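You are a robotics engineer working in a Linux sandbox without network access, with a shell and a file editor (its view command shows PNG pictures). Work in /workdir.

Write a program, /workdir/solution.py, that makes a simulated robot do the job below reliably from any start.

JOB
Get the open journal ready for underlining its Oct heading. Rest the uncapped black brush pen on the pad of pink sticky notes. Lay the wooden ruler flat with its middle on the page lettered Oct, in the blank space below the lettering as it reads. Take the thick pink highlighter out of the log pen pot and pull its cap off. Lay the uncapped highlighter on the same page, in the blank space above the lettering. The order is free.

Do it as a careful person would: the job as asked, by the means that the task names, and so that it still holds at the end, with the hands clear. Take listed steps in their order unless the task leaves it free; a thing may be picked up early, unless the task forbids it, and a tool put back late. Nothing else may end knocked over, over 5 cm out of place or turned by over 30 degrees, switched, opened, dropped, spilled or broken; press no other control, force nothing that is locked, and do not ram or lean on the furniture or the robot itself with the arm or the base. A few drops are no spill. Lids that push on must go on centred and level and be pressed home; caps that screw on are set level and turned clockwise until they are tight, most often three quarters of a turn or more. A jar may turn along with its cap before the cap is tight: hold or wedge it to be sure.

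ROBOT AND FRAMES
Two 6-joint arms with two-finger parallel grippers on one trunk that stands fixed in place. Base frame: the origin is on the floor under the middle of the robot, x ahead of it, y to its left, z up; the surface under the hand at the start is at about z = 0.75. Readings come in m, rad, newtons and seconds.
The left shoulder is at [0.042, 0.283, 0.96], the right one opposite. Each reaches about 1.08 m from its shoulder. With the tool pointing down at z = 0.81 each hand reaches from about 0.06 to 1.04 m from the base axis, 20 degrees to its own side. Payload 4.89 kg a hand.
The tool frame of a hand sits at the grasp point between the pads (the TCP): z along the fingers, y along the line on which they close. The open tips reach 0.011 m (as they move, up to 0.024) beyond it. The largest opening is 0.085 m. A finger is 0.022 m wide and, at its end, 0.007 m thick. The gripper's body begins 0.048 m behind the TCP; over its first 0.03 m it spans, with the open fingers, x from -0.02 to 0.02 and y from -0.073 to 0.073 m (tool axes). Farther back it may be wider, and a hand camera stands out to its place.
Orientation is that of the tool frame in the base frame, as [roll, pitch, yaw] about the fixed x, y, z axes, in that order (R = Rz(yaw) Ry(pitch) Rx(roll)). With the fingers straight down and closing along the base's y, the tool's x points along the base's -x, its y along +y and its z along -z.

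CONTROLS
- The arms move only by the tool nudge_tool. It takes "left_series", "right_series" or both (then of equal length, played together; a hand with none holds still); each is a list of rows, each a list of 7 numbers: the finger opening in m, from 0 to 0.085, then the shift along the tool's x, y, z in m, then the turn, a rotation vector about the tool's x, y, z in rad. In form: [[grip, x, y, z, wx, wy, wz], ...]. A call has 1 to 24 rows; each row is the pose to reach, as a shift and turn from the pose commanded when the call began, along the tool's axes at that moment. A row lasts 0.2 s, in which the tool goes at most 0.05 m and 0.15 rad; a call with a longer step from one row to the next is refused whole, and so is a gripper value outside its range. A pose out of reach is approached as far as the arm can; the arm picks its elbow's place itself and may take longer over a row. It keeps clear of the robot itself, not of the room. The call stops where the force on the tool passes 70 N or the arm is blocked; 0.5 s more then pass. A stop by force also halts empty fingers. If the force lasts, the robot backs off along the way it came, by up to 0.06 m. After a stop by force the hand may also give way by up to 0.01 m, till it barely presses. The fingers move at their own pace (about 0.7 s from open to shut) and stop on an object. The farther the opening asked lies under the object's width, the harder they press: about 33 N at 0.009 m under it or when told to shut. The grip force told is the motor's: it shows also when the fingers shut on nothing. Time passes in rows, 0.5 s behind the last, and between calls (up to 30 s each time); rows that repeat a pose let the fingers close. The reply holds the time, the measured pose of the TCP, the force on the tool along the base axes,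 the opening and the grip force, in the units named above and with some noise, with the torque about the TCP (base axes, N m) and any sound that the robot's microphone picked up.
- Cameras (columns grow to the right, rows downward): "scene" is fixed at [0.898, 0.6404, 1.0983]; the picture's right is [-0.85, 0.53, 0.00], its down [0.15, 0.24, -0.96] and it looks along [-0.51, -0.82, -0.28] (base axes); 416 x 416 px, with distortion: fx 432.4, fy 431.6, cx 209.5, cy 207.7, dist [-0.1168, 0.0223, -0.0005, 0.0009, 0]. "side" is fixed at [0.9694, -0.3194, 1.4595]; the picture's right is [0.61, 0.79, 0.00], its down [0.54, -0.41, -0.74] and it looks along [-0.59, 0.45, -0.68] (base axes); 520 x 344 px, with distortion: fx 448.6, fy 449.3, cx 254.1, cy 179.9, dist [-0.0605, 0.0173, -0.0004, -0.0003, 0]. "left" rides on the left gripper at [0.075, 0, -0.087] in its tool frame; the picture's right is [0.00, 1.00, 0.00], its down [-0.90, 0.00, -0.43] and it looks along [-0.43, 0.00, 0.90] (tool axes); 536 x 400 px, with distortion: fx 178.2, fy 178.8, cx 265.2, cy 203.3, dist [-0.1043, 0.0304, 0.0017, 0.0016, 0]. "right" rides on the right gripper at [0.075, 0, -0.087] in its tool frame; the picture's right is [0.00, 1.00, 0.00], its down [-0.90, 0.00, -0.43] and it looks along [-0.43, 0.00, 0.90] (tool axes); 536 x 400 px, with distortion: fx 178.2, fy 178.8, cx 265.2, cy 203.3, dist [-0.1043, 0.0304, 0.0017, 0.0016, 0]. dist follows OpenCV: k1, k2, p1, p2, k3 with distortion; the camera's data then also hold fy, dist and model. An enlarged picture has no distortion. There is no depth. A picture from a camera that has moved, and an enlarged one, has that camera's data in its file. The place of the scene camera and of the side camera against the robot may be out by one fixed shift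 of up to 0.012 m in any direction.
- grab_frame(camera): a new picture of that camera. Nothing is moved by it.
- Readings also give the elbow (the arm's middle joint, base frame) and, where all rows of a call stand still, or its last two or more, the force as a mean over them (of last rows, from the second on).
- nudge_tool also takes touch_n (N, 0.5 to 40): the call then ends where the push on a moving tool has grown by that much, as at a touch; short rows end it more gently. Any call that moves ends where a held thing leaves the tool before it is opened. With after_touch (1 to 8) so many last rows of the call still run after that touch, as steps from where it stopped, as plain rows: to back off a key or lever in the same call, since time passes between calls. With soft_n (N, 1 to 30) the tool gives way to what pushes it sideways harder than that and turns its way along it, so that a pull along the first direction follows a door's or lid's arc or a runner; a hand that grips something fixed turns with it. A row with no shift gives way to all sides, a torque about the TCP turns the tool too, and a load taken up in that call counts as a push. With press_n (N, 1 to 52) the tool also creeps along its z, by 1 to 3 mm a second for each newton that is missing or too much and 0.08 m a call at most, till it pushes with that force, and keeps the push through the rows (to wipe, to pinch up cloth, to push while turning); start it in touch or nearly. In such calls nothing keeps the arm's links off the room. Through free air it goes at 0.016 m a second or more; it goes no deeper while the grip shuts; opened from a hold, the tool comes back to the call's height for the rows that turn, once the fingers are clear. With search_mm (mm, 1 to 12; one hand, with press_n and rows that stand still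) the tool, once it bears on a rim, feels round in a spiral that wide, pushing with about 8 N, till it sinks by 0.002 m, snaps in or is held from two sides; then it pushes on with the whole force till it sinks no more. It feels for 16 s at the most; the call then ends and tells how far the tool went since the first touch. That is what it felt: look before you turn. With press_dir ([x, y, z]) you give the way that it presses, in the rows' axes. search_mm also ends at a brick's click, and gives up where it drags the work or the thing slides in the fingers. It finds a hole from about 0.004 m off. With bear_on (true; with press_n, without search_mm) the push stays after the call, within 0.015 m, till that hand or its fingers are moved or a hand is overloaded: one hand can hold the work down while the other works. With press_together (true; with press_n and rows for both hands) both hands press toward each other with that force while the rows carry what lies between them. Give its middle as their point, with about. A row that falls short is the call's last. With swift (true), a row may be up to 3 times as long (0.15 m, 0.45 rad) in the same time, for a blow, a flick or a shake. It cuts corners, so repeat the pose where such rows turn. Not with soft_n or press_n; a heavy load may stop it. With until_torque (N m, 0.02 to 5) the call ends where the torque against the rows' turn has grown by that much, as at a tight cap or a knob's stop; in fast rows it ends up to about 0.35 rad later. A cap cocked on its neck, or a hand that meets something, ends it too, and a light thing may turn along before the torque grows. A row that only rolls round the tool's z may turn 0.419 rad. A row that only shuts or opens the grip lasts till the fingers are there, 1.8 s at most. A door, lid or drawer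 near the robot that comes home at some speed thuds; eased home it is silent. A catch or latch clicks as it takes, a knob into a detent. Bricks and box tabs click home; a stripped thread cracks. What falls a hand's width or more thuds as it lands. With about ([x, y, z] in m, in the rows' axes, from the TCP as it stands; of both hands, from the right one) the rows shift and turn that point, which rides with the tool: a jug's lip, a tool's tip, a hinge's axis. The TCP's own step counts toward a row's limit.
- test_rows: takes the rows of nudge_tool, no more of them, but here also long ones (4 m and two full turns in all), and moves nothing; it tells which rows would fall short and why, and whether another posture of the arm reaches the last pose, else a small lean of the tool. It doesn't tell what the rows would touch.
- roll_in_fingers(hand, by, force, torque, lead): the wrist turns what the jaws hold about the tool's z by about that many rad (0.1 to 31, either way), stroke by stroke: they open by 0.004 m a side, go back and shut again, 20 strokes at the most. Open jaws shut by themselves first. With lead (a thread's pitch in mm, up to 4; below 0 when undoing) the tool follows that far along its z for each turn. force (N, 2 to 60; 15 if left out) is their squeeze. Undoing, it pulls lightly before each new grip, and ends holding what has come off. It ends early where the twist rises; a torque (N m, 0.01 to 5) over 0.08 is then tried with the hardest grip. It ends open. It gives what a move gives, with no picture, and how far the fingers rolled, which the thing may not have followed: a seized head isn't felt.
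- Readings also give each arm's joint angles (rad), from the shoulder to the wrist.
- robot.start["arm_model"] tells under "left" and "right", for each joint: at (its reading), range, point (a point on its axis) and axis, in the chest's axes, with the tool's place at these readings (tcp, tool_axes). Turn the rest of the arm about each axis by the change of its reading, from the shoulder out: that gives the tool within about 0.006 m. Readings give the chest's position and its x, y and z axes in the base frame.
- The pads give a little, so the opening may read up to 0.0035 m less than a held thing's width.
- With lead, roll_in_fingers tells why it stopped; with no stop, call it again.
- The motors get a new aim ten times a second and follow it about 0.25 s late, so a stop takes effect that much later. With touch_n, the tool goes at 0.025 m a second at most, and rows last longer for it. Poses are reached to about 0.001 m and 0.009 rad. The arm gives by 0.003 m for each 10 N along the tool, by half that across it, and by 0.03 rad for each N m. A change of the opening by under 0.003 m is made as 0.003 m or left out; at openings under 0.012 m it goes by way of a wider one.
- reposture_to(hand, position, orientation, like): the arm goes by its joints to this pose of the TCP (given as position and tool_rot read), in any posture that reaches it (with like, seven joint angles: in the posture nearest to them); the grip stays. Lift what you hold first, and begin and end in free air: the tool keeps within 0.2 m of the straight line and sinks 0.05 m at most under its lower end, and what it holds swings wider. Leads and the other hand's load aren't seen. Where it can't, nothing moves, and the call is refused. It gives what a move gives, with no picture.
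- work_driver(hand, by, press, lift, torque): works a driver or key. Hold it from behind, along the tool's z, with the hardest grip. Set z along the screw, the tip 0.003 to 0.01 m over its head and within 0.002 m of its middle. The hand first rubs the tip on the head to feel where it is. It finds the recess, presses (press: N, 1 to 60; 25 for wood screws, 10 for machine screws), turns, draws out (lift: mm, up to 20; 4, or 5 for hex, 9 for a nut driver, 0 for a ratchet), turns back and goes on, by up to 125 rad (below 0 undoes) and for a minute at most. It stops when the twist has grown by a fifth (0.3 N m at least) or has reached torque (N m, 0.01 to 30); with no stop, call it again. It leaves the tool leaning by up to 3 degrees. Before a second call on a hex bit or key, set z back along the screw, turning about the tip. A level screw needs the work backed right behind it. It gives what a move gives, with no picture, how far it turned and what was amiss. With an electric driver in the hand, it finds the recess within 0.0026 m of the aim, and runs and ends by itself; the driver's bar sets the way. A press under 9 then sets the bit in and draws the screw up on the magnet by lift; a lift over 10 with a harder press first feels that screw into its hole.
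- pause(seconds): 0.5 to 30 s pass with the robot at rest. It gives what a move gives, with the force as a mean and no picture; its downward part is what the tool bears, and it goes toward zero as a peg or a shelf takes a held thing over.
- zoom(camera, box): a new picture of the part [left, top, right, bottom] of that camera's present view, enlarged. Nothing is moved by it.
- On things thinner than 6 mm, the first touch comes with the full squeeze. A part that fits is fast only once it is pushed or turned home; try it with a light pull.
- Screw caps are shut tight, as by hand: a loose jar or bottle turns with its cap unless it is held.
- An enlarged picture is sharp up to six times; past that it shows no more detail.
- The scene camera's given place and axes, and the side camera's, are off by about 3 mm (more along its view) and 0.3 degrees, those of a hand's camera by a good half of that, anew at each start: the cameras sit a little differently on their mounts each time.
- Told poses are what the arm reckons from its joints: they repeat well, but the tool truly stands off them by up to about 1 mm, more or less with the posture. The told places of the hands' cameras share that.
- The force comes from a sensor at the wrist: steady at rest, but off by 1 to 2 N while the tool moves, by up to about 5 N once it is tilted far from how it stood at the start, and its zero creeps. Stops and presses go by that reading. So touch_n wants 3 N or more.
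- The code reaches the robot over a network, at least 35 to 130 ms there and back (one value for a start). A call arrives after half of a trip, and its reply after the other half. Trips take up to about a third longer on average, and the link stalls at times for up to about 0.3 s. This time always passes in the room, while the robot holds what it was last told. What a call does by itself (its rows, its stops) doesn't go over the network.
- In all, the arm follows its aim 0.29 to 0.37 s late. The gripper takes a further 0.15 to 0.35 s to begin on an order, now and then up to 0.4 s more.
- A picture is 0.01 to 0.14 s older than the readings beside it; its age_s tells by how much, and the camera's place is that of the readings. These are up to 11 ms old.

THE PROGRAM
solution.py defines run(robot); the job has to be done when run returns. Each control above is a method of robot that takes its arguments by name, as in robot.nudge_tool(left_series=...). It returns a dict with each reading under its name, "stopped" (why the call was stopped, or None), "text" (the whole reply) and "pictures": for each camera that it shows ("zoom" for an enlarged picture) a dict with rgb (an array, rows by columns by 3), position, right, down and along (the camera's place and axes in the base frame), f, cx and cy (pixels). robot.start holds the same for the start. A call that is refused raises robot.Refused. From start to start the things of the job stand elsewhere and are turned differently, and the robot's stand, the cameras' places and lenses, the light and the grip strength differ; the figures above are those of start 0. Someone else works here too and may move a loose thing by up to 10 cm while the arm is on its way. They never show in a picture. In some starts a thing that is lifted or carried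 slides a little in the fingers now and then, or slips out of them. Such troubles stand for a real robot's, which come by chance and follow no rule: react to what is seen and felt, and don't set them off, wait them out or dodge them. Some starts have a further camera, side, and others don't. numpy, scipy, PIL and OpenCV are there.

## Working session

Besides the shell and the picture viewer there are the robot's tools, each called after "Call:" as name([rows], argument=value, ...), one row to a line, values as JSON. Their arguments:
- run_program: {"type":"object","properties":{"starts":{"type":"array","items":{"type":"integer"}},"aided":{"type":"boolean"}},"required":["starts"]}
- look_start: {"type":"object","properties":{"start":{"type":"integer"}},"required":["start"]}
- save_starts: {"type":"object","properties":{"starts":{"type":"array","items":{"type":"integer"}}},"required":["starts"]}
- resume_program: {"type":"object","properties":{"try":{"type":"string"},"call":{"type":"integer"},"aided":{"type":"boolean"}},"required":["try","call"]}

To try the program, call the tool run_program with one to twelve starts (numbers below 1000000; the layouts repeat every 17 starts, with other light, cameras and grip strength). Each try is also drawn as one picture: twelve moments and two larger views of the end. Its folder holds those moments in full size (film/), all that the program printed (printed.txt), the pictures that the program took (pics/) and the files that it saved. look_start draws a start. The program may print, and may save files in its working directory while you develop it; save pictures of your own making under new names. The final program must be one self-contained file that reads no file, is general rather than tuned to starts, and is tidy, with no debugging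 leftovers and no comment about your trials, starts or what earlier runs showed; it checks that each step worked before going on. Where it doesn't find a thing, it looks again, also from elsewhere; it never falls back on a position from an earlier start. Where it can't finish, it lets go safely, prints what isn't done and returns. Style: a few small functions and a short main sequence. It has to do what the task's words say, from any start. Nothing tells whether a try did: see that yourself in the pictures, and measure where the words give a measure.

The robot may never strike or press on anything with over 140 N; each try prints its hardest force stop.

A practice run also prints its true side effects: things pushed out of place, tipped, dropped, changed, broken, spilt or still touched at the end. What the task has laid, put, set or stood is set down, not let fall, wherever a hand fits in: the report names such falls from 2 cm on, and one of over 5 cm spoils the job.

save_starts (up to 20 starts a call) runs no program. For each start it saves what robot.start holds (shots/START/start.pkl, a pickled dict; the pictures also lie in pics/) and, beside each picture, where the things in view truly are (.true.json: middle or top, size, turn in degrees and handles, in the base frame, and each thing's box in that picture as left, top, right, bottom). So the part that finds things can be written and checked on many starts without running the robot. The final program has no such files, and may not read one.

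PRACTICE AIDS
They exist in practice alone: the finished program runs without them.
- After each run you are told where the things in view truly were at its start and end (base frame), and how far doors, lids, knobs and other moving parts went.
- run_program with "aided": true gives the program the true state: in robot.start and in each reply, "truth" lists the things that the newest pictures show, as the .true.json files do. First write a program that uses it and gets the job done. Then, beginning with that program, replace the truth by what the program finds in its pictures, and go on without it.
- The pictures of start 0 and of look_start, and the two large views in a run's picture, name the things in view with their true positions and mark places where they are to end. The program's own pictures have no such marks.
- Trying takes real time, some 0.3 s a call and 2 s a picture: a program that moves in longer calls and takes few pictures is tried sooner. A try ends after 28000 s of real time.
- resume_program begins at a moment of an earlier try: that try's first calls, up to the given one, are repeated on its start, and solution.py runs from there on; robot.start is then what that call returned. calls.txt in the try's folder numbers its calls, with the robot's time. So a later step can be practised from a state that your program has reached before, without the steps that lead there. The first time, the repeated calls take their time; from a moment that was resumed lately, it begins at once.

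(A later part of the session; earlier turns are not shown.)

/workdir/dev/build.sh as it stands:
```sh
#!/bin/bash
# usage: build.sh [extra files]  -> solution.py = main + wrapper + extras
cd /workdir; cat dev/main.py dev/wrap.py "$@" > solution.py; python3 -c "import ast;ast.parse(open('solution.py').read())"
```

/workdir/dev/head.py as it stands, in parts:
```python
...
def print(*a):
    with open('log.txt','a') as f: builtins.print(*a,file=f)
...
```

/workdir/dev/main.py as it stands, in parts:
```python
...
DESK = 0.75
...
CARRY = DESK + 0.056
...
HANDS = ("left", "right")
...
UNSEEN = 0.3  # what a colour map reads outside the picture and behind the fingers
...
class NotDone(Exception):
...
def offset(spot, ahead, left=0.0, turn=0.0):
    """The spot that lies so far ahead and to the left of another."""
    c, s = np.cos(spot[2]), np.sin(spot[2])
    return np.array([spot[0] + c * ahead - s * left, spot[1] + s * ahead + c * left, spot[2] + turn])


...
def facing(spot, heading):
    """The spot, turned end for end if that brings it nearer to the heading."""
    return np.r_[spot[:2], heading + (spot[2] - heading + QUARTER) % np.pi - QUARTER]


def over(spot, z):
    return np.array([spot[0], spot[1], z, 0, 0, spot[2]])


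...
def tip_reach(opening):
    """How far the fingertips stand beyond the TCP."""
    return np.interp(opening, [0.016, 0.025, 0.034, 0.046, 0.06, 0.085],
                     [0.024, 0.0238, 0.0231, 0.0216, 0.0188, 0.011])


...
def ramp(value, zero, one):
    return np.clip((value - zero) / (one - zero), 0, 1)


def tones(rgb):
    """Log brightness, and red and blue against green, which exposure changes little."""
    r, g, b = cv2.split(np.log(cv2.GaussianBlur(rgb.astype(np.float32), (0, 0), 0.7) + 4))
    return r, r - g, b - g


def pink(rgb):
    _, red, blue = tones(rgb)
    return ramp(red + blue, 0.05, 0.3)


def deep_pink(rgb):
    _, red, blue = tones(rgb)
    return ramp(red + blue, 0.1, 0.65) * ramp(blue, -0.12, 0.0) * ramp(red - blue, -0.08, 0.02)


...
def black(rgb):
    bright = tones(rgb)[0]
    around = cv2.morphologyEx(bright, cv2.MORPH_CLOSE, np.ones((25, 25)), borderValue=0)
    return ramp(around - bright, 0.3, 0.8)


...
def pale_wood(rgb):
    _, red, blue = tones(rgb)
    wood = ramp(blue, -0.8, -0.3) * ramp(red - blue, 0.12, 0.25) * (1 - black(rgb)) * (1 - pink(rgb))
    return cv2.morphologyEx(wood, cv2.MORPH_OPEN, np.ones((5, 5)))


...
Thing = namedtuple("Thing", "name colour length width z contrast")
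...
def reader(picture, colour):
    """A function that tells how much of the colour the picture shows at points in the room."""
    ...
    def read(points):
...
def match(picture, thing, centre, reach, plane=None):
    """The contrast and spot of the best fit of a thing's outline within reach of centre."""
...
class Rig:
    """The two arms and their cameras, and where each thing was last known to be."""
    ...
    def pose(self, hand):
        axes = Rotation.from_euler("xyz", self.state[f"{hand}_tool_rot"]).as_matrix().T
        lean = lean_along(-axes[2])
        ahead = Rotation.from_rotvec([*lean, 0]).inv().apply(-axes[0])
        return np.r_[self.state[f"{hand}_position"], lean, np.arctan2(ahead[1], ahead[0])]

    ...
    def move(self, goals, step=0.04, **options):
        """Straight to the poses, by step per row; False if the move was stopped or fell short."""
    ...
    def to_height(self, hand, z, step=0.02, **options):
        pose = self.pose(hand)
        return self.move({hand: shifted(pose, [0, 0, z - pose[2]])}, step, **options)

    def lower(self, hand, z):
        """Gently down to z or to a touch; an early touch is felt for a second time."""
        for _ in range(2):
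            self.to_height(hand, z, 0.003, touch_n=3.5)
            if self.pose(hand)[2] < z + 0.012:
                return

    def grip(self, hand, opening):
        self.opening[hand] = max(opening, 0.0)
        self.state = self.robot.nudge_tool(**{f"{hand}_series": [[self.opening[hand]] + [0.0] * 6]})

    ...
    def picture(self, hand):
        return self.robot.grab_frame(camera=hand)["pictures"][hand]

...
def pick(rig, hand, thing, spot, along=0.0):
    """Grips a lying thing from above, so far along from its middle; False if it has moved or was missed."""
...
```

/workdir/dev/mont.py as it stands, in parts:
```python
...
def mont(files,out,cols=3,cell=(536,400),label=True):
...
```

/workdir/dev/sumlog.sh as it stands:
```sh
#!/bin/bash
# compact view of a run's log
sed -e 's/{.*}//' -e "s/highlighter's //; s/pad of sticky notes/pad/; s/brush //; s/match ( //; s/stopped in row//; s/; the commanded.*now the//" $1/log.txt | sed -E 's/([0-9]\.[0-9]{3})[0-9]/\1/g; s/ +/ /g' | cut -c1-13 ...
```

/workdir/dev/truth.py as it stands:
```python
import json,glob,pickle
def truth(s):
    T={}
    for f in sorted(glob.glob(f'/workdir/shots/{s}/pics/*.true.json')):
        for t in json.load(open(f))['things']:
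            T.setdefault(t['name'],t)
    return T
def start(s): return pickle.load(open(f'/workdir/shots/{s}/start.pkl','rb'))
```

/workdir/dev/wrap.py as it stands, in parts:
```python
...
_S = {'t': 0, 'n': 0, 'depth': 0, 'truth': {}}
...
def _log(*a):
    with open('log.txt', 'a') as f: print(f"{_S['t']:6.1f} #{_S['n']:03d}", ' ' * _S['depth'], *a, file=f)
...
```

```bash
cd /workdir; dev/sumlog.sh runs/014_start11 | grep -v "find_space\|0.560" | head -70
```

```text
 8.8 #008 pad [ 0.327 -0.310 -1.370] 0.120) -> (0.980 [ 0.326 -0.311 0.205]) 
 13.7 #010 pen [ 0.631 -0.014 -1.571] 0.120) -> (0.505 [ 0.631 -0.010 -1.577]) 
 20.6 #012 ruler [ 0.376 0.094 -0.905] 0.120) -> (0.466 [ 0.374 0.098 -0.909]) 
 27.4 #015 pen [ 0.631 -0.010 1.563] 0.030) -> (0.345 [ 0.632 -0.008 -1.501]) 
 38.7 #020 grip right 0.01 42.6 [0.631, -0.008, 0.774] [0.2, 0.4, 2.6]
 38.7 #020 pick ( right pen [ 0.631 -0.010 1.563] 0.000) -> True 
 46.6 #024 carry ( right pen) -> True 
 53.9 #028 set_down ( right 0.760) -> True 
 58.8 #031 pad [ 0.326 -0.311 0.205] 0.120) -> (0.954 [ 0.326 -0.311 -1.358]) 
 60.0 #033 pen [ 0.327 -0.311 1.561] 0.120) -> (0.355 [ 0.33 -0.314 1.522]) 
 61.2 #035 pen [ 0.33 -0.314 1.522] 0.120) -> (0.354 [ 0.333 -0.283 -1.490]) 
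 66.8 #037 pen [ 0.631 -0.014 -1.571] 0.120) -> (0.287 [ 0.708 -0.044 -0.985 ]) 
 68.4 #039 pen [ 0.708 -0.044 -0.985 ] 0.120) -> (0.217 [ 0.766 0.055 -1.581]) 
 70.8 #041 pen [ 0.629 -0.010 -1.577] 0.120) -> (0.284 [ 0.708 -0.044 -0.989]) 
 72.4 #043 pen [ 0.708 -0.044 -0.989] 0.120) -> (0.279 [ 0.765 0.055 -1.593]) 
 75.8 #045 pen [ 0.373 -0.335 -1.379] 0.120) -> (0.350 [ 0.333 -0.308 -1.458]) 
 77.3 #047 pen [ 0.333 -0.308 -1.458] 0.120) -> (0.346 [ 0.333 -0.306 -1.452]) 
 87.2 #055 pen [ 0.329 -0.316 -1.581] 0.120) -> (0.362 [ 0.334 -0.284 -1.494]) 
 88.5 #057 pen [ 0.334 -0.284 -1.494] 0.120) -> (0.354 [ 0.334 -0.308 -1.452]) 
 92.5 #059 pen [ 0.711 -0.486 1.537] 0.120) -> (0.579 [ 0.744 -0.611 0.012]) 
 95.2 #061 pen [ 0.744 -0.611 0.012] 0.120) -> (0.227 [ 0.703 -0.675 1.015]) 
 99.8 #063 pen [ 0.722 -0.078 -1.445] 0.120) -> (0.248 [ 0.720 -0.020 -1.521]) 
 110.9 #071 pen [ 0.329 -0.316 -1.580] 0.120) -> (0.340 [ 0.333 -0.286 -1.472]) 
 112.0 #073 pen [ 0.333 -0.286 -1.472] 0.120) -> (0.368 [ 0.330 -0.315 1.533]) 
 112.0 #073 rest_pen () -> True 
 118.6 #075 journal [ 0.656 0.151 -1.563] 0.120) -> (0.783 [ 0.655 0.153 -1.571]) 
 122.9 #079 ruler [ 0.374 0.098 -0.909] 0.120) -> (0.468 [ 0.374 0.098 -0.910]) 
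 127.6 #082 ruler [ 0.374 0.098 -0.910] 0.030) -> (0.452 [ 0.373 0.098 -0.912]) 
 139.6 #088 pick ( left ruler [ 0.374 0.098 -0.910] 0.000) -> False 
 144.4 #091 journal [ 0.655 0.153 -1.571] 0.120) -> (0.781 [ 0.655 0.153 -1.569]) 
 147.3 #093 ruler [ 0.374 0.098 -0.910] 0.120) -> (0.397 [ 0.379 0.051 -0.903]) 
 149.1 #095 ruler [ 0.379 0.051 -0.903] 0.120) -> (0.431 [ 0.378 0.051 -0.904]) 
 153.7 #098 ruler [ 0.378 0.051 -0.904] 0.030) -> (0.406 [ 0.377 0.052 -0.906]) 
 164.6 #103 grip left 0.034 39.4 [0.378, 0.051, 0.773] [-0.4, -0.3, 2.0]
 164.6 #103 pick ( left ruler [ 0.378 0.051 -0.904] 0.000) -> True 
 175.5 #107 carry ( left ruler) -> True 
 183.1 #111 set_down ( left 0.758) -> True 
 187.9 #114 journal [ 0.655 0.153 -1.569] 0.120) -> (0.769 [ 0.655 0.153 -1.569]) 
 189.8 #116 ruler [ 0.592 0.055 -1.574] 0.120) -> (0.498 [0.592 0.058 1.556]) 
 189.8 #116 lay_ruler () -> True 
 192.6 #118 journal [ 0.655 0.153 -1.569] 0.120) -> (0.772 [ 0.654 0.153 -1.570]) 
 192.6 #118 raised_pink (( ) (0.550 0) 0.420) -> [ 0.726 -0.019 0.850] 
 196.3 #121 raised_pink (( ) [ 0.726 -0.019 0.850] 0.150) -> [ 0.725 -0.021 0.851] 
 196.3 #121 match_upright (( ) [ 0.725 -0.021 0.851]) -> (0.631 [ 0.722 -0.014 0.879 -0.161 -0.116]) 
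 200.8 #123 find_free_spot () -> [ 0.408 0.126 -1.570] 
 211.6 #128 grip right 0.016 43.1 [0.721, -0.012, 0.879] [1.6, -1.2, 2.0]
 213.1 #129 carry ( right highlighter) -> True 
 213.1 #129 draw_from_pot ( [ 0.722 -0.014 0.879 -0.161 -0.116]) -> True 
 218.0 #130 carry ( right highlighter) -> True 
 227.6 #133 carry ( right highlighter) -> True 
 227.6 #134 highlighter (0 0) 0.025 ) -> (0.473 [ 0.003 -0.002 0.032]) 
 233.4 #137 grip left 0.015 42.8 [0.406, 0.135, 0.830] [2.5, -0.9, -0.3]
 233.4 #137 take_barrel ( [ 0.408 0.135 0.829 -0.785 0. -1.570]) -> None 
 238.1 #138 HEARD pop
 238.1 #138 pull_apart () -> True 
 238.1 #138 uncap ( [ 0.408 0.126 -1.570]) -> True 
 243.8 #140 carry ( left highlighter) -> True 
 251.7 #144 set_down ( left 0.757) -> True 
 260.5 #147 carry ( right cap) -> True 
 268.4 #151 set_down ( right 0.750) -> True 
 274.5 #154 journal [ 0.654 0.153 -1.570] 0.120) -> (0.770 [0.654 0.153 1.571]) 
 277.3 #156 highlighter [ 0.727 0.083 -1.570] 0.120) -> (0.697 [ 0.727 0.083 -1.566]) 
 277.3 #156 lay_highlighter () -> True 
 280.9 #158 top of the cap [0.407 0.125 0.001] 0.040) -> (0.908 [ 0.406 0.126 -1.594]) 
 282.0 #160 top of the cap [ 0.406 0.126 -1.594] 0.040) -> (0.911 [ 0.406 0.126 -0.065]) 
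 282.0 #160 cap [ 0.406 0.126 -0.065] 0.020) -> (0.005 [0.403 0.132 0.217]) 
 282.0 #160 cap_stands () -> True 
 282.0 #160 stand_cap () -> False 
 284.7 #162 pad [ 0.326 -0.311 -1.358] 0.120) -> (0.954 [ 0.327 -0.311 -1.355]) 
 286.0 #164 pen [ 0.330 -0.315 1.533] 0.120) -> (0.361 [ 0.334 -0.284 -1.494]) 
```

```bash
cd /workdir/dev; cat > pics.py <<'E'
import glob,json,re,numpy as np
from PIL import Image
def load(run):
    """call number -> picture dict"""
    d=f'/workdir/runs/{run}/'
    calls=[int(l.split()[0]) for l in open(d+'calls.txt') if re.match(r'\d+ ',l) and l.split()[-1] in('zoom','grab_frame')]
    fs=sorted((f for f in glob.glob(d+'pics/*.png') if not f.split('/')[-1].startswith('000')),key=lambda f:int(f.split('/')[-1].split('_')[0]))
    assert len(fs)==len(calls),(len(fs),len(calls))
    out={}
    for c,f in zip(calls,fs):
        p={k:(np.array(v) if isinstance(v,list) else v) for k,v in json.load(open(f[:-3]+'json')).items()}
        p['rgb']=np.array(Image.open(f).convert('RGB')); p['file']=f; out[c]=p
    return out
def g(m): return np.uint8(np.dstack([np.clip(m,0,1)]*3)*255)
E
cat > t2.py <<'E'
from pics import *; from main import *; from mont import mont
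A,B,C=load('014_start1'),load('014_start11'),load('014_start2')
ims=[]
for p in (A[10],A[19],A[87],B[33],B[15]):
    c=(slice(110,300),slice(140,396)); ims+=[p['rgb'][c],g(black(p['rgb']))[c]]
p=C[100]; ims+=[p['rgb'][c],g(deep_pink(p['rgb']))[c]]
mont(ims,'v.png',4,(400,297))
E
python3 t2.py; cd ..; dev/sumlog.sh runs/014_start1 | grep -B3 -A1 "TEXT\|RAISED" | head -12; grep TEXT runs/014_start1/log.txt | head -2; dev/sumlog.sh runs/014_start11 | grep -B3 -A3 "STOP"; grep -B3 -A2 "passed" runs/014_start11/moves.txt
```

```text
 382.5 #202 carry ( right cap) -> False 
 387.5 #205 journal [0.706 0.151 1.571] 0.120) -> (0.784 [0.706 0.151 1.568]) 
 387.5 #205 find_space ( (0.073 -0.070)) -> [ 0.779 0.081 -1.573] 
 389.5 #206 TEXT ['left hand out of reach, approached as far as the arm can: row 3 (row 3: joint 3 at its end (1 is at the shoulde
 389.5 #206 lay_highlighter RAISED NotDone('an arm could not get to its place')
 392.3 #208 top of the cap [0.456 0.081 0.001 ] 0.040) -> (0.733 [0.406 0.032 1.173]) 
--
 452.0 #244 lay_ruler () -> False 
 453.9 #246 journal [0.706 0.151 1.566] 0.120) -> (0.769 [0.706 0.151 1.570]) 
 453.9 #246 find_space ( (0.073 -0.070)) -> [ 0.779 0.081 -1.570] 
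 455.9 #247 TEXT ['left hand out of reach, approached as far as the arm can: row 3 (row 3: joint 3 at its end (1 is at the shoulde
 455.9 #247 lay_highlighter RAISED NotDone('an arm could not get to its place')
 389.5 #206   TEXT ['left hand out of reach, approached as far as the arm can: row 3 (row 3: joint 3 at its end (1 is at the shoulder); short by 0.013 m and 0.0 rad)']
 455.9 #247   TEXT ['left hand out of reach, approached as far as the arm can: row 3 (row 3: joint 3 at its end (1 is at the shoulder); short by 0.013 m and 0.0 rad)']
 527.5 #365 pad [ 0.326 -0.311 -1.358] 0.120) -> (0.963 [ 0.319 -0.312 -1.365]) 
 528.6 #367 pen [ 0.327 -0.310 -1.500] 0.120) -> (0.381 [ 0.335 -0.329 -1.395]) 
 533.8 #370 pen [ 0.335 -0.329 -1.395] 0.030) -> (0.354 [ 0.326 -0.331 -1.566]) 
 545.6 #375 STOP 1 (right hand): the force on the tool passed its limit at 82 N (the reading [0.420, 0.450, 1.070] [0.336, -0.380,
 545.6 #375 grip right 0.01 42.5 [0.336, -0.380, 0.775] [-0.6, 0.3, -0.1]
 545.6 #375 pick ( right pen [ 0.335 -0.329 -1.395] 0.050) -> True 
 549.4 #378 carry ( right pen) -> True 
 541.5 #372 r 14 0.029 [0.3365, -0.3802, 0.7737] [-3.142, 0.002, 1.665] [0.3, 0.6, -0.2] [-0.09, 0.04, 0.01] 0.0289 0.1 d): the force on the tool change
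 542.8 #373 r 1 0.015 [0.3364, -0.3804, 0.7744] [-3.142, 0.002, 1.665] [0.5, -0.1, 0.5] [-0.02, 0.02, 0.0] 0.0148 0.1 
 543.7 #374 r 1 0.015 [0.3364, -0.3804, 0.7744] [-3.142, 0.002, 1.665] [0.5, -0.2, 1.8] [0.05, 0.1, 0.01] 0.0148 0.2 
 545.6 #375 r 1 0.0 [0.3365, -0.3804, 0.7754] [3.142, 0.0, 1.665] [-0.6, 0.3, -0.1] [-0.04, -0.06, -0.01] 0.01 42.5 ): the force on the tool passed 
 547.2 #376 r 2 0.0 [0.3447, -0.3791, 0.8048] [3.141, 0.002, 1.743] [-0.2, 0.3, -1.2] [-0.05, -0.02, -0.02] 0.01 42.8 
 548.5 #377 r 2 0.0 [0.3271, -0.3617, 0.8058] [-3.137, -0.002, 1.751] [0.4, 0.0, -0.7] [0.01, 0.05, -0.01] 0.01 42.4 
```

View /workdir/dev/v.png

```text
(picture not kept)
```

```bash
cd /workdir/dev; cat > x_ruler.py <<'E'

def _run(robot):
    rig = Rig(robot); h = 'left'; op = 0.052
    rig.opening[h] = op
    for clear, side in [(c, s) for c in (0.0, 0.0003, 0.0006, 0.0009, 0.0012) for s in (0.006, -0.006, 0, 0.003)]:
        rig.picture(h)
        c, yaw, _ = _S['truth']['ruler']
        spot = offset(facing(np.r_[c[:2], np.radians(yaw)], 0), 0, side)
        rig.move({h: over(spot, CARRY)}, 0.02)
        rig.lower(h, DESK + tip_reach(op) - 0.008)
        z0 = rig.pose(h)[2]
        rig.grip(h, 0.038)
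        rig.to_height(h, rig.pose(h)[2] + tip_reach(0.034) - tip_reach(op) + clear)
        z1 = rig.pose(h)[2]
        rig.grip(h, 0.025)
        _log('TEST', clear, side, 'touch', z0, 'z', z1, 'after', rig.state['left_position'][2], rig.state['left_force'][2], rig.state['left_gripper_width'], rig.state['left_gripper_force'])
        rig.grip(h, op)
        rig.to_height(h, CARRY)
E
./build.sh dev/x_ruler.py
cat > t3.py <<'E'
from truth import *; from main import *
import main
np.set_printoptions(precision=2,suppress=True,linewidth=200)
R={}
for s in range(77):
    T=truth(s); d=start(s); c=np.array(T['purple-ink brush pen']['centre']); 
    for h in HANDS:
        p=d['pictures'][h]; rd=[reader(p,lambda im,i=i:tones(im)[i]) for i in range(3)]
        def at(q,pick):
            pts=q+np.linspace(-.008,.008,17)[:,None]*[1,0,0]; v=np.array([r(pts) for r in rd]).T
            return v[pick(v)] if (v!=UNSEEN).all() else None
        for n,q,pk in (('body',c+[0,-0.06,0],lambda v:v[:,0].argmin()),('label',c+[0,-0.02,0.003],lambda v:v[:,2].argmax()),('onpage',c+[0,0.035,0.003],lambda v:v[:,0].argmin()),('desk',c+[-0.03,-0.05,-0.01],lambda v:8),('page',c+[-0.04,0.08,0],lambda v:8),('pad',np.array(T['sticky notes']['centre']),lambda v:8)):
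            v=at(q,pk)
            if v is not None: R.setdefault(n,[]).append(np.r_[v,v[1]-v[2]])
for n,v in R.items(): print(n,len(v),*np.percentile(v,[2,50,98],axis=0).T)
E
python3 t3.py
```

```text
body 141 [3.69 4.04 4.4 ] [0.09 0.19 0.32] [-0.49 -0.29 -0.11] [0.2  0.49 0.76]
label 140 [5.   5.25 5.45] [0.01 0.08 0.17] [-0.1  -0.03  0.04] [-0.01  0.1   0.23]
onpage 140 [3.98 4.4  4.83] [-0.01  0.08  0.2 ] [-0.2  -0.08  0.04] [-0.04  0.17  0.36]
desk 151 [4.97 5.24 5.44] [0.18 0.25 0.35] [-0.76 -0.67 -0.56] [0.77 0.92 1.09]
page 153 [5.38 5.55 5.56] [-0.04  0.    0.05] [-0.05 -0.    0.02] [-0.05  0.    0.1 ]
pad 92 [4.98 5.37 5.56] [0.21 0.35 0.46] [0.03 0.09 0.15] [0.11 0.26 0.42]
```

Call:
resume_program(try="011_start0", call=90, aided=true)

```text
start 0: the program ran to its end; ended at 364 s after 160 calls; force stops 1, the hardest at 70 N; side effects: none; picture: runs/015_start0/film.png
truly, at the start (base frame, m): purple-ink brush pen middle [0.628, 0.042, 0.761], turned -1.0 degrees; sticky notes middle [0.479, -0.021, 0.755], turned 26.0 degrees; ruler middle [0.366, 0.023, 0.751], turned -85.0 degrees; october page foot space top [0.592, 0.13, 0.757], turned -90.0 degrees; pink highlighter middle [0.73, 0.027, 0.818], turned 77.0 degrees; october page heading space top [0.728, 0.13, 0.757], turned -90.0 degrees; striped planet sticker middle [0.571, 0.229, 0.766], turned -90.0 degrees; coral sunburst sticker middle [0.569, 0.255, 0.766], turned -90.0 degrees; pencil middle [0.61, -0.2, 0.754], turned -12.0 degrees; slim teal star sticker middle [0.59, 0.242, 0.766], turned -90.0 degrees; thermal printer design dial middle [0.679, -0.352, 0.807], turned to -0.0 degrees (shut -45.0, open 45.0); purple pen cap middle [0.601, -0.112,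 0.755], turned 32.0 degrees; tracker page fold middle [0.656, 0.241, 0.766], turned to -0.6 degrees (shut 0.0, open 60.0); pink highlighter cap middle [0.725, 0.035, 0.866], turned 77.0 degrees; tracker page fold middle [0.656, 0.217, 0.764], turned to 0.0 degrees (shut 0.0, open 60.0); tracker page middle [0.656, 0.205, 0.761], turned to -0.3 degrees (shut 0.0, open 124.0)
truly, at the end (base frame, m): purple-ink brush pen middle [0.476, -0.016, 0.765], turned 3.0 degrees; sticky notes middle [0.479, -0.021, 0.755], turned 26.0 degrees; ruler middle [0.382, 0.026, 0.751], turned -111.0 degrees; october page foot space top [0.592, 0.13, 0.757], turned -90.0 degrees; pink highlighter middle [0.73, 0.028, 0.818], turned 77.0 degrees; october page heading space top [0.728, 0.13, 0.757], turned -90.0 degrees; purple pen cap middle [0.601, -0.112, 0.755], turned 32.0 degrees; striped planet sticker middle [0.571, 0.229, 0.766], turned -90.0 degrees; october page middle [0.655, 0.129, 0.757], turned to -0.0 degrees (shut 0.0, open 178.0); bullet journal middle [0.655, 0.13, 0.753], turned -90.0 degrees; coral sunburst sticker middle [0.569, 0.255, 0.766], turned -90.0 degrees; slim teal star sticker middle [0.59, 0.242, 0.766], turned -90.0 degrees; pencil middle [0.61, -0.2, 0.754], turned -12.0 degrees; tracker page middle [0.656, 0.205, 0.761], turned to -0.3 degrees (shut 0.0, open 124.0); tracker page fold middle [0.656, 0.217, 0.764], turned to 0.0 degrees (shut 0.0, open 60.0); pink highlighter cap middle [0.725, 0.035, 0.866], turned 77.0 degrees
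truly, parts that move: thermal printer design dial turns from -45 (shut) to 45 (open) degrees: -0 at the start, -0 to -0 on the way, -0 at the end; tracker page fold turns from 0 (shut) to 60 (open) degrees: -0.6 at the start, -0.6 to -0.6 on the way, -0.6 at the end; tracker page fold turns from 0 (shut) to 60 (open) degrees: 0 at the start, 0 to 0 on the way, 0 at the end; tracker page turns from 0 (shut) to 124 (open) degrees: -0.3 at the start, -0.3 to -0.3 on the way, -0.3 at the end; october page turns from 0 (shut) to 178 (open) degrees: -0 at the start, -0 to -0 on the way, -0 at the end; tracker page fold turns from 0 (shut) to 60 (open) degrees: 0 at the start, 0 to 0 on the way, 0 at the end; blank page turns from 0 (shut) to 178 (open) degrees: -0 at the start, -0 to -0 on the way, -0 at the end
```

```bash
cd /workdir; d=$(ls -d runs/* | tail -1); grep -E "TEST|STOP|False" $d/log.txt | sed 's/{.*//' | cut -c13-170; grep -B1 -A1 "#091" runs/014_start2/moves.txt;  grep  "#202" runs/014_start1/moves.txt; dev/sumlog.sh runs/014_start1 | grep "STOP\|set_down\|pick ( left"
```

```text
 TEST 0.0 0.006 touch 0.7705 z 0.7728 after 0.7732 0.7 0.0339 29.6
 TEST 0.0 -0.006 touch 0.7707 z 0.7727 after 0.7763 7.4 0.0253 0.4
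 TEST 0.0 0 touch 0.7704 z 0.7726 after 0.7732 0.7 0.0339 29.1
 TEST 0.0 0.003 touch 0.7706 z 0.7727 after 0.7732 0.6 0.0339 29.6
 TEST 0.0003 0.006 touch 0.7704 z 0.7734 after 0.7736 0.6 0.0339 29.1
 TEST 0.0003 -0.006 touch 0.7704 z 0.7735 after 0.7765 8.8 0.0253 0.6
 TEST 0.0003 0 touch 0.7705 z 0.7735 after 0.7738 0.6 0.0339 25.2
 TEST 0.0003 0.003 touch 0.7703 z 0.7726 after 0.7763 9.3 0.0248 0.1
 TEST 0.0006 0.006 touch 0.7707 z 0.7734 after 0.7766 8.9 0.0248 0.0
 TEST 0.0006 -0.006 touch 0.7703 z 0.7734 after 0.7761 7.5 0.0248 0.5
 TEST 0.0006 0 touch 0.7704 z 0.7735 after 0.7737 1.0 0.0339 27.3
 TEST 0.0006 0.003 touch 0.7704 z 0.7736 after 0.7764 6.9 0.0248 0.1
 TEST 0.0009 0.006 touch 0.7706 z 0.774 after 0.7766 7.0 0.0248 0.0
 STOP stopped in row 1 (left hand): the force on the tool passed its limit at 70 N (the readings [0.3868, 0.0246, 0.7764] [0.4201, -0.4502, 1.0699]
 TEST 0.0009 -0.006 touch 0.7704 z 0.7737 after 0.7764 6.2 0.0248 0.4
 TEST 0.0009 0 touch 0.7707 z 0.7736 after 0.7765 6.7 0.0248 0.4
 TEST 0.0009 0.003 touch 0.7706 z 0.7734 after 0.7764 8.6 0.0248 0.3
 TEST 0.0012 0.006 touch 0.7706 z 0.7745 after 0.7765 6.2 0.0248 0.1
 TEST 0.0012 -0.006 touch 0.7704 z 0.7739 after 0.7766 7.2 0.0248 0.6
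 TEST 0.0012 0 touch 0.7703 z 0.7745 after 0.7766 7.5 0.0248 0.8
 TEST 0.0012 0.003 touch 0.7705 z 0.7747 after 0.7766 6.0 0.0248 0.1
 173.4 #090 l 14 0.0336 [0.4173, 0.448, 1.0702] [-3.14, 0.005, -3.135] [0.1, -0.5, 0.4] [0.09, 0.01, -0.01] 0.0332 0.1 
 176.6 #091 r 14 0.0 [0.394, 0.1277, 0.8092] [3.117, 0.0, -3.14] [0.4, -1.0, 0.6] [0.15, 0.05, 0.0] 0.0 26.7 d): the held thing left the tool
 178.5 #092 r 6 0.0 [0.3936, 0.1275, 0.96] [3.115, 0.0, -3.14] [-0.3, -1.0, -0.9] [0.16, -0.07, 0.01] 0.0 26.4 
 382.5 #202 r 14 0.0 [0.4566, 0.0816, 0.8894] [2.569, -0.002, -3.14] [-2.3, -0.4, -0.8] [0.11, -0.3, -0.19] 0.0 33.9 ): the held thing left the tool;
 144.4 #082 set_down ( right 0.760) -> True 
 182.4 #104 pick ( left ruler [0.412 0.265 0.277 ] 0.000) -> False 
 209.2 #119 pick ( left ruler [0.442 0.284 0.275] 0.000) -> True 
 210.5 #120 STOP 2 (left hand): the held thing left the tool [0.442, 0.285, 0.805] [0.42, -0.449, 1.069]
 236.0 #133 pick ( left ruler [0.443 0.284 0.274 ] 0.070) -> True 
 256.6 #141 set_down ( left 0.758) -> False 
 284.1 #156 pick ( left ruler [0.644 0.051 1.568] -0.070) -> True 
 298.1 #164 set_down ( left 0.758) -> True 
 375.1 #199 set_down ( left 0.757) -> True 
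 382.5 #202 STOP 4 (right hand): the held thing left the tool [0.420, 0.450, 1.070] [0.456, 0.081, 0.889]
```

```bash
cd /workdir; dev/sumlog.sh runs/014_start1 | grep -A17 "#208" | head -18; cd dev; cat > ed.py <<'E'
class Ed:
    def __init__(s,f='/workdir/dev/main.py'): s.f=f; s.s=open(f).read()
    def cut(s,a,b,new):
        assert s.s.count(a)==1,(a,s.s.count(a))
        i=s.s.index(a); j=s.s.index(b,i) if b else len(s.s)
        s.s=s.s[:i]+new+s.s[j:]
    def rep(s,a,b):
        assert s.s.count(a)==1,(a,s.s.count(a))
        s.s=s.s.replace(a,b)
    def save(s): open(s.f,'w').write(s.s)
E
python3 - <<'E'
from ed import Ed
e=Ed()
e.cut('def pink(','def pale_wood(','''def pink(rgb):
    _, red, blue = tones(rgb)
    return ramp(red + blue, 0.05, 0.3) * ramp(red - blue, -0.1, -0.02)


def deep_pink(rgb):
    _, red, blue = tones(rgb)
    return ramp(red + blue, 0.1, 0.6) * ramp(blue, -0.12, 0.0) * pink(rgb)


def any_pink(rgb):
    """Pink on the bare desk, even where the light bleaches it."""
    _, red, blue = tones(rgb)
    return ramp(blue, -0.3, 0.0) * ramp(red - blue, -0.2, -0.08)


def black(rgb):
    bright = tones(rgb)[0]
    around = cv2.morphologyEx(bright, cv2.MORPH_CLOSE, NARROW, borderValue=0)
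    return ramp(around - bright, 0.3, 0.8)


def black_with_label(rgb):
    """Narrow and colourless, or black on paper; shadows keep the colour of what they fall on."""
    bright, red, blue = tones(rgb)
    plain = ramp(blue, -0.5, -0.28) * ramp(abs(red), 0.33, 0.22) * ramp(red + blue, 0.38, 0.25)
    dark = ramp(cv2.morphologyEx(bright, cv2.MORPH_CLOSE, NARROW, borderValue=0) - bright, 0.45, 0.9)
    return np.maximum(plain * dark, 0.8 * cv2.morphologyEx(plain, cv2.MORPH_TOPHAT, NARROW))


def white(rgb):
    bright, red, blue = tones(rgb)
    return ramp(blue, -0.35, -0.12) * ramp(red, 0.25, 0.12) * ramp(bright, 4.3, 4.7)


''')
e.rep('cv2.MORPH_BLACKHAT, np.ones((25, 25)))','cv2.MORPH_BLACKHAT, NARROW)')
e.rep('QUARTER = np.pi / 2\n','NARROW = np.ones((25, 25))  # pixels; a pen or a stroke of ink is narrower\nQUARTER = np.pi / 2\n')
e.rep('Thing("brush pen", black,','Thing("brush pen", black_with_label,')
e.save()
E
cat > t2.py <<'E'
from pics import *; from main import *; from mont import mont
A,B,C=load('014_start1'),load('014_start11'),load('014_start2')
ims=[]
for p in (A[10],A[19],A[87],B[33],B[15],C[10],C[5],B[6]):
    c=(slice(60,250) if p is C[5] or p is B[6] else slice(110,300),slice(140,396)); ims+=[p['rgb'][c],g(black_with_label(p['rgb']))[c]]
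mont(ims,'v.png',4,(360,267))
E
python3 t2.py
cat > rematch.py <<'E'
"""Re-runs the logged matches of a thing on the pictures of earlier runs."""
import sys,re
from pics import *; import main; from main import *
np.set_printoptions(precision=3,suppress=True,linewidth=200)
th=getattr(main,sys.argv[1])
for run in sys.argv[2:]:
    P=load(run); out=[]
    for l in open(f'/workdir/runs/{run}/log.txt'):
        m=re.search(r'#(\d+) +match \( '+th.name+r' \[(.*?)\] ([\d.]+)\) -> \(([-\d.]+) \[(.*?)\]',l)
        if m:
            c,sp=match(P[int(m[1])],th,np.array(m[2].split(),float),float(m[3]))
            out.append(f"{m[1]}{'h' if float(m[3])<0.1 else ''}:{c:.2f}({sp[0]*1e3:.0f},{sp[1]*1e3:.0f},{np.degrees(sp[2])%180:.0f})")
    print(run,' '.join(out[:44]))
E
python3 rematch.py PEN 014_start1 014_start11 014_start2 014_start3 011_start0
```

```text
 392.3 #208 top of the cap [0.456 0.081 0.001 ] 0.040) -> (0.733 [0.406 0.032 1.173]) 
 393.7 #210 top of the cap [0.406 0.032 1.173] 0.040) -> (0.000 [ 0.366 -0.007 1.374]) 
 393.7 #210 cap [ 0.366 -0.007 1.374] 0.020) -> (0.000 [ 0.346 -0.027 1.421]) 
 393.7 #210 cap_stands () -> False 
 396.3 #212 cap [0.456 0.081 0.001 ] 0.120) -> (0.949 [ 0.490 -0.033 -1.273]) 
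 400.4 #214 cap [ 0.490 -0.033 -1.273] 0.120) -> (0.990 [ 0.485 -0.030 -1.284]) 
 404.3 #217 headed_to_rim ( [ 0.485 -0.030 -1.284] 0.015) -> [ 0.485 -0.030 -1.284] 
 421.6 #224 grip right 0.016 41.3 [0.482, -0.018, 0.775] [2.8, -0.9, 2.9]
 429.6 #227 carry ( right cap) -> True 
 436.0 #231 tip_cap_upright ( [ 0.485 -0.030 -1.284]) -> None 
 442.2 #234 top of the cap [ 0.489 -0.044 -1.287] 0.040) -> (0.965 [ 0.481 -0.026 -1.197]) 
 443.3 #236 top of the cap [ 0.481 -0.026 -1.197] 0.040) -> (0.960 [ 0.481 -0.025 0.258 ]) 
 443.3 #236 cap [ 0.481 -0.025 0.258 ] 0.020) -> (0.502 [ 0.481 -0.026 -0.460]) 
 443.3 #236 cap_stands () -> True 
 443.3 #236 stand_cap () -> True 
 445.3 #238 pad [ 0.535 -0.150 1.362] 0.120) -> (0.938 [ 0.535 -0.150 1.362]) 
 446.5 #240 pen [ 0.537 -0.138 -1.499] 0.120) -> (0.417 [ 0.537 -0.138 -1.506]) 
 446.5 #240 rest_pen () -> False 
014_start1 010:0.65(676,-9,90) 012:0.68(681,-14,90) 014:0.67(676,-9,90) 019h:0.62(678,-12,90) 024:0.68(676,-9,90) 027h:0.65(678,-12,89) 032:0.68(676,-9,90) 035h:0.64(678,-12,90) 040:0.68(676,-9,90) 043h:0.64(678,-13,90) 048:0.68(676,-9,90) 051h:0.63(678,-12,90) 056:0.64(676,-10,90) 059h:0.63(678,-12,90) 064:0.67(676,-9,90) 066:0.66(680,-14,90) 069h:0.63(678,-12,90) 087:0.57(532,-148,90) 089:0.57(532,-147,90) 240:0.57(532,-147,90) 255:0.56(533,-147,90) 270:0.59(533,-147,90)
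014_start11 010:0.52(631,-9,90) 015h:0.57(628,-10,90) 033:0.67(330,-314,90) 035:0.67(330,-314,89) 037:0.22(622,79,4) 039:0.20(617,76,10) 041:0.21(623,76,12) 043:0.19(704,64,128) 045:0.66(329,-314,89) 047:0.65(330,-314,89) 055:0.67(330,-315,90) 057:0.66(330,-315,90) 059:0.16(673,-411,91) 061:0.14(756,-613,0) 063:0.13(804,24,5) 071:0.67(330,-315,90) 073:0.68(330,-314,89) 164:0.68(330,-314,90) 166:0.65(330,-314,89) 168:0.66(330,-315,89) 170:0.65(329,-314,89) 172:0.14(629,-392,136) 174:0.14(693,-434,77) 176:0.36(648,412,176) 184:0.66(330,-315,90) 186:0.65(330,-314,89) 188:0.15(645,-376,177) 190:0.16(628,-396,142) 192:0.37(648,413,176) 200:0.65(329,-315,89) 202:0.68(330,-314,90) 204:0.15(629,-391,136) 206:0.16(627,-397,143) 214:0.64(330,-315,89) 216:0.63(330,-315,89) 218:0.67(330,-314,90) 220:0.66(330,-315,89) 222:0.13(727,-369,2) 224:0.14(723,-370,0) 240:0.65(329,-315,90) 242:0.67(330,-315,90) 244:0.65(330,-315,89) 246:0.63(330,-315,89) 248:0.66(330,-315,90)
014_start2 010:0.68(630,-10,89) 015h:0.64(630,-9,89) 032:0.70(444,-135,94) 104:0.70(444,-135,93)
014_start3 010:0.66(629,-8,89) 015h:0.66(628,-12,89) 033:0.69(330,-364,89) 109:0.71(330,-363,88)
011_start0 010:0.10(190,-222,92) 012:0.08(177,133,88) 020:0.14(116,440,130) 022:0.02(99,141,140) 030:0.63(631,37,90) 049h:0.69(630,39,89) 065:0.69(473,-21,93) 265:0.67(473,-21,92)
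```

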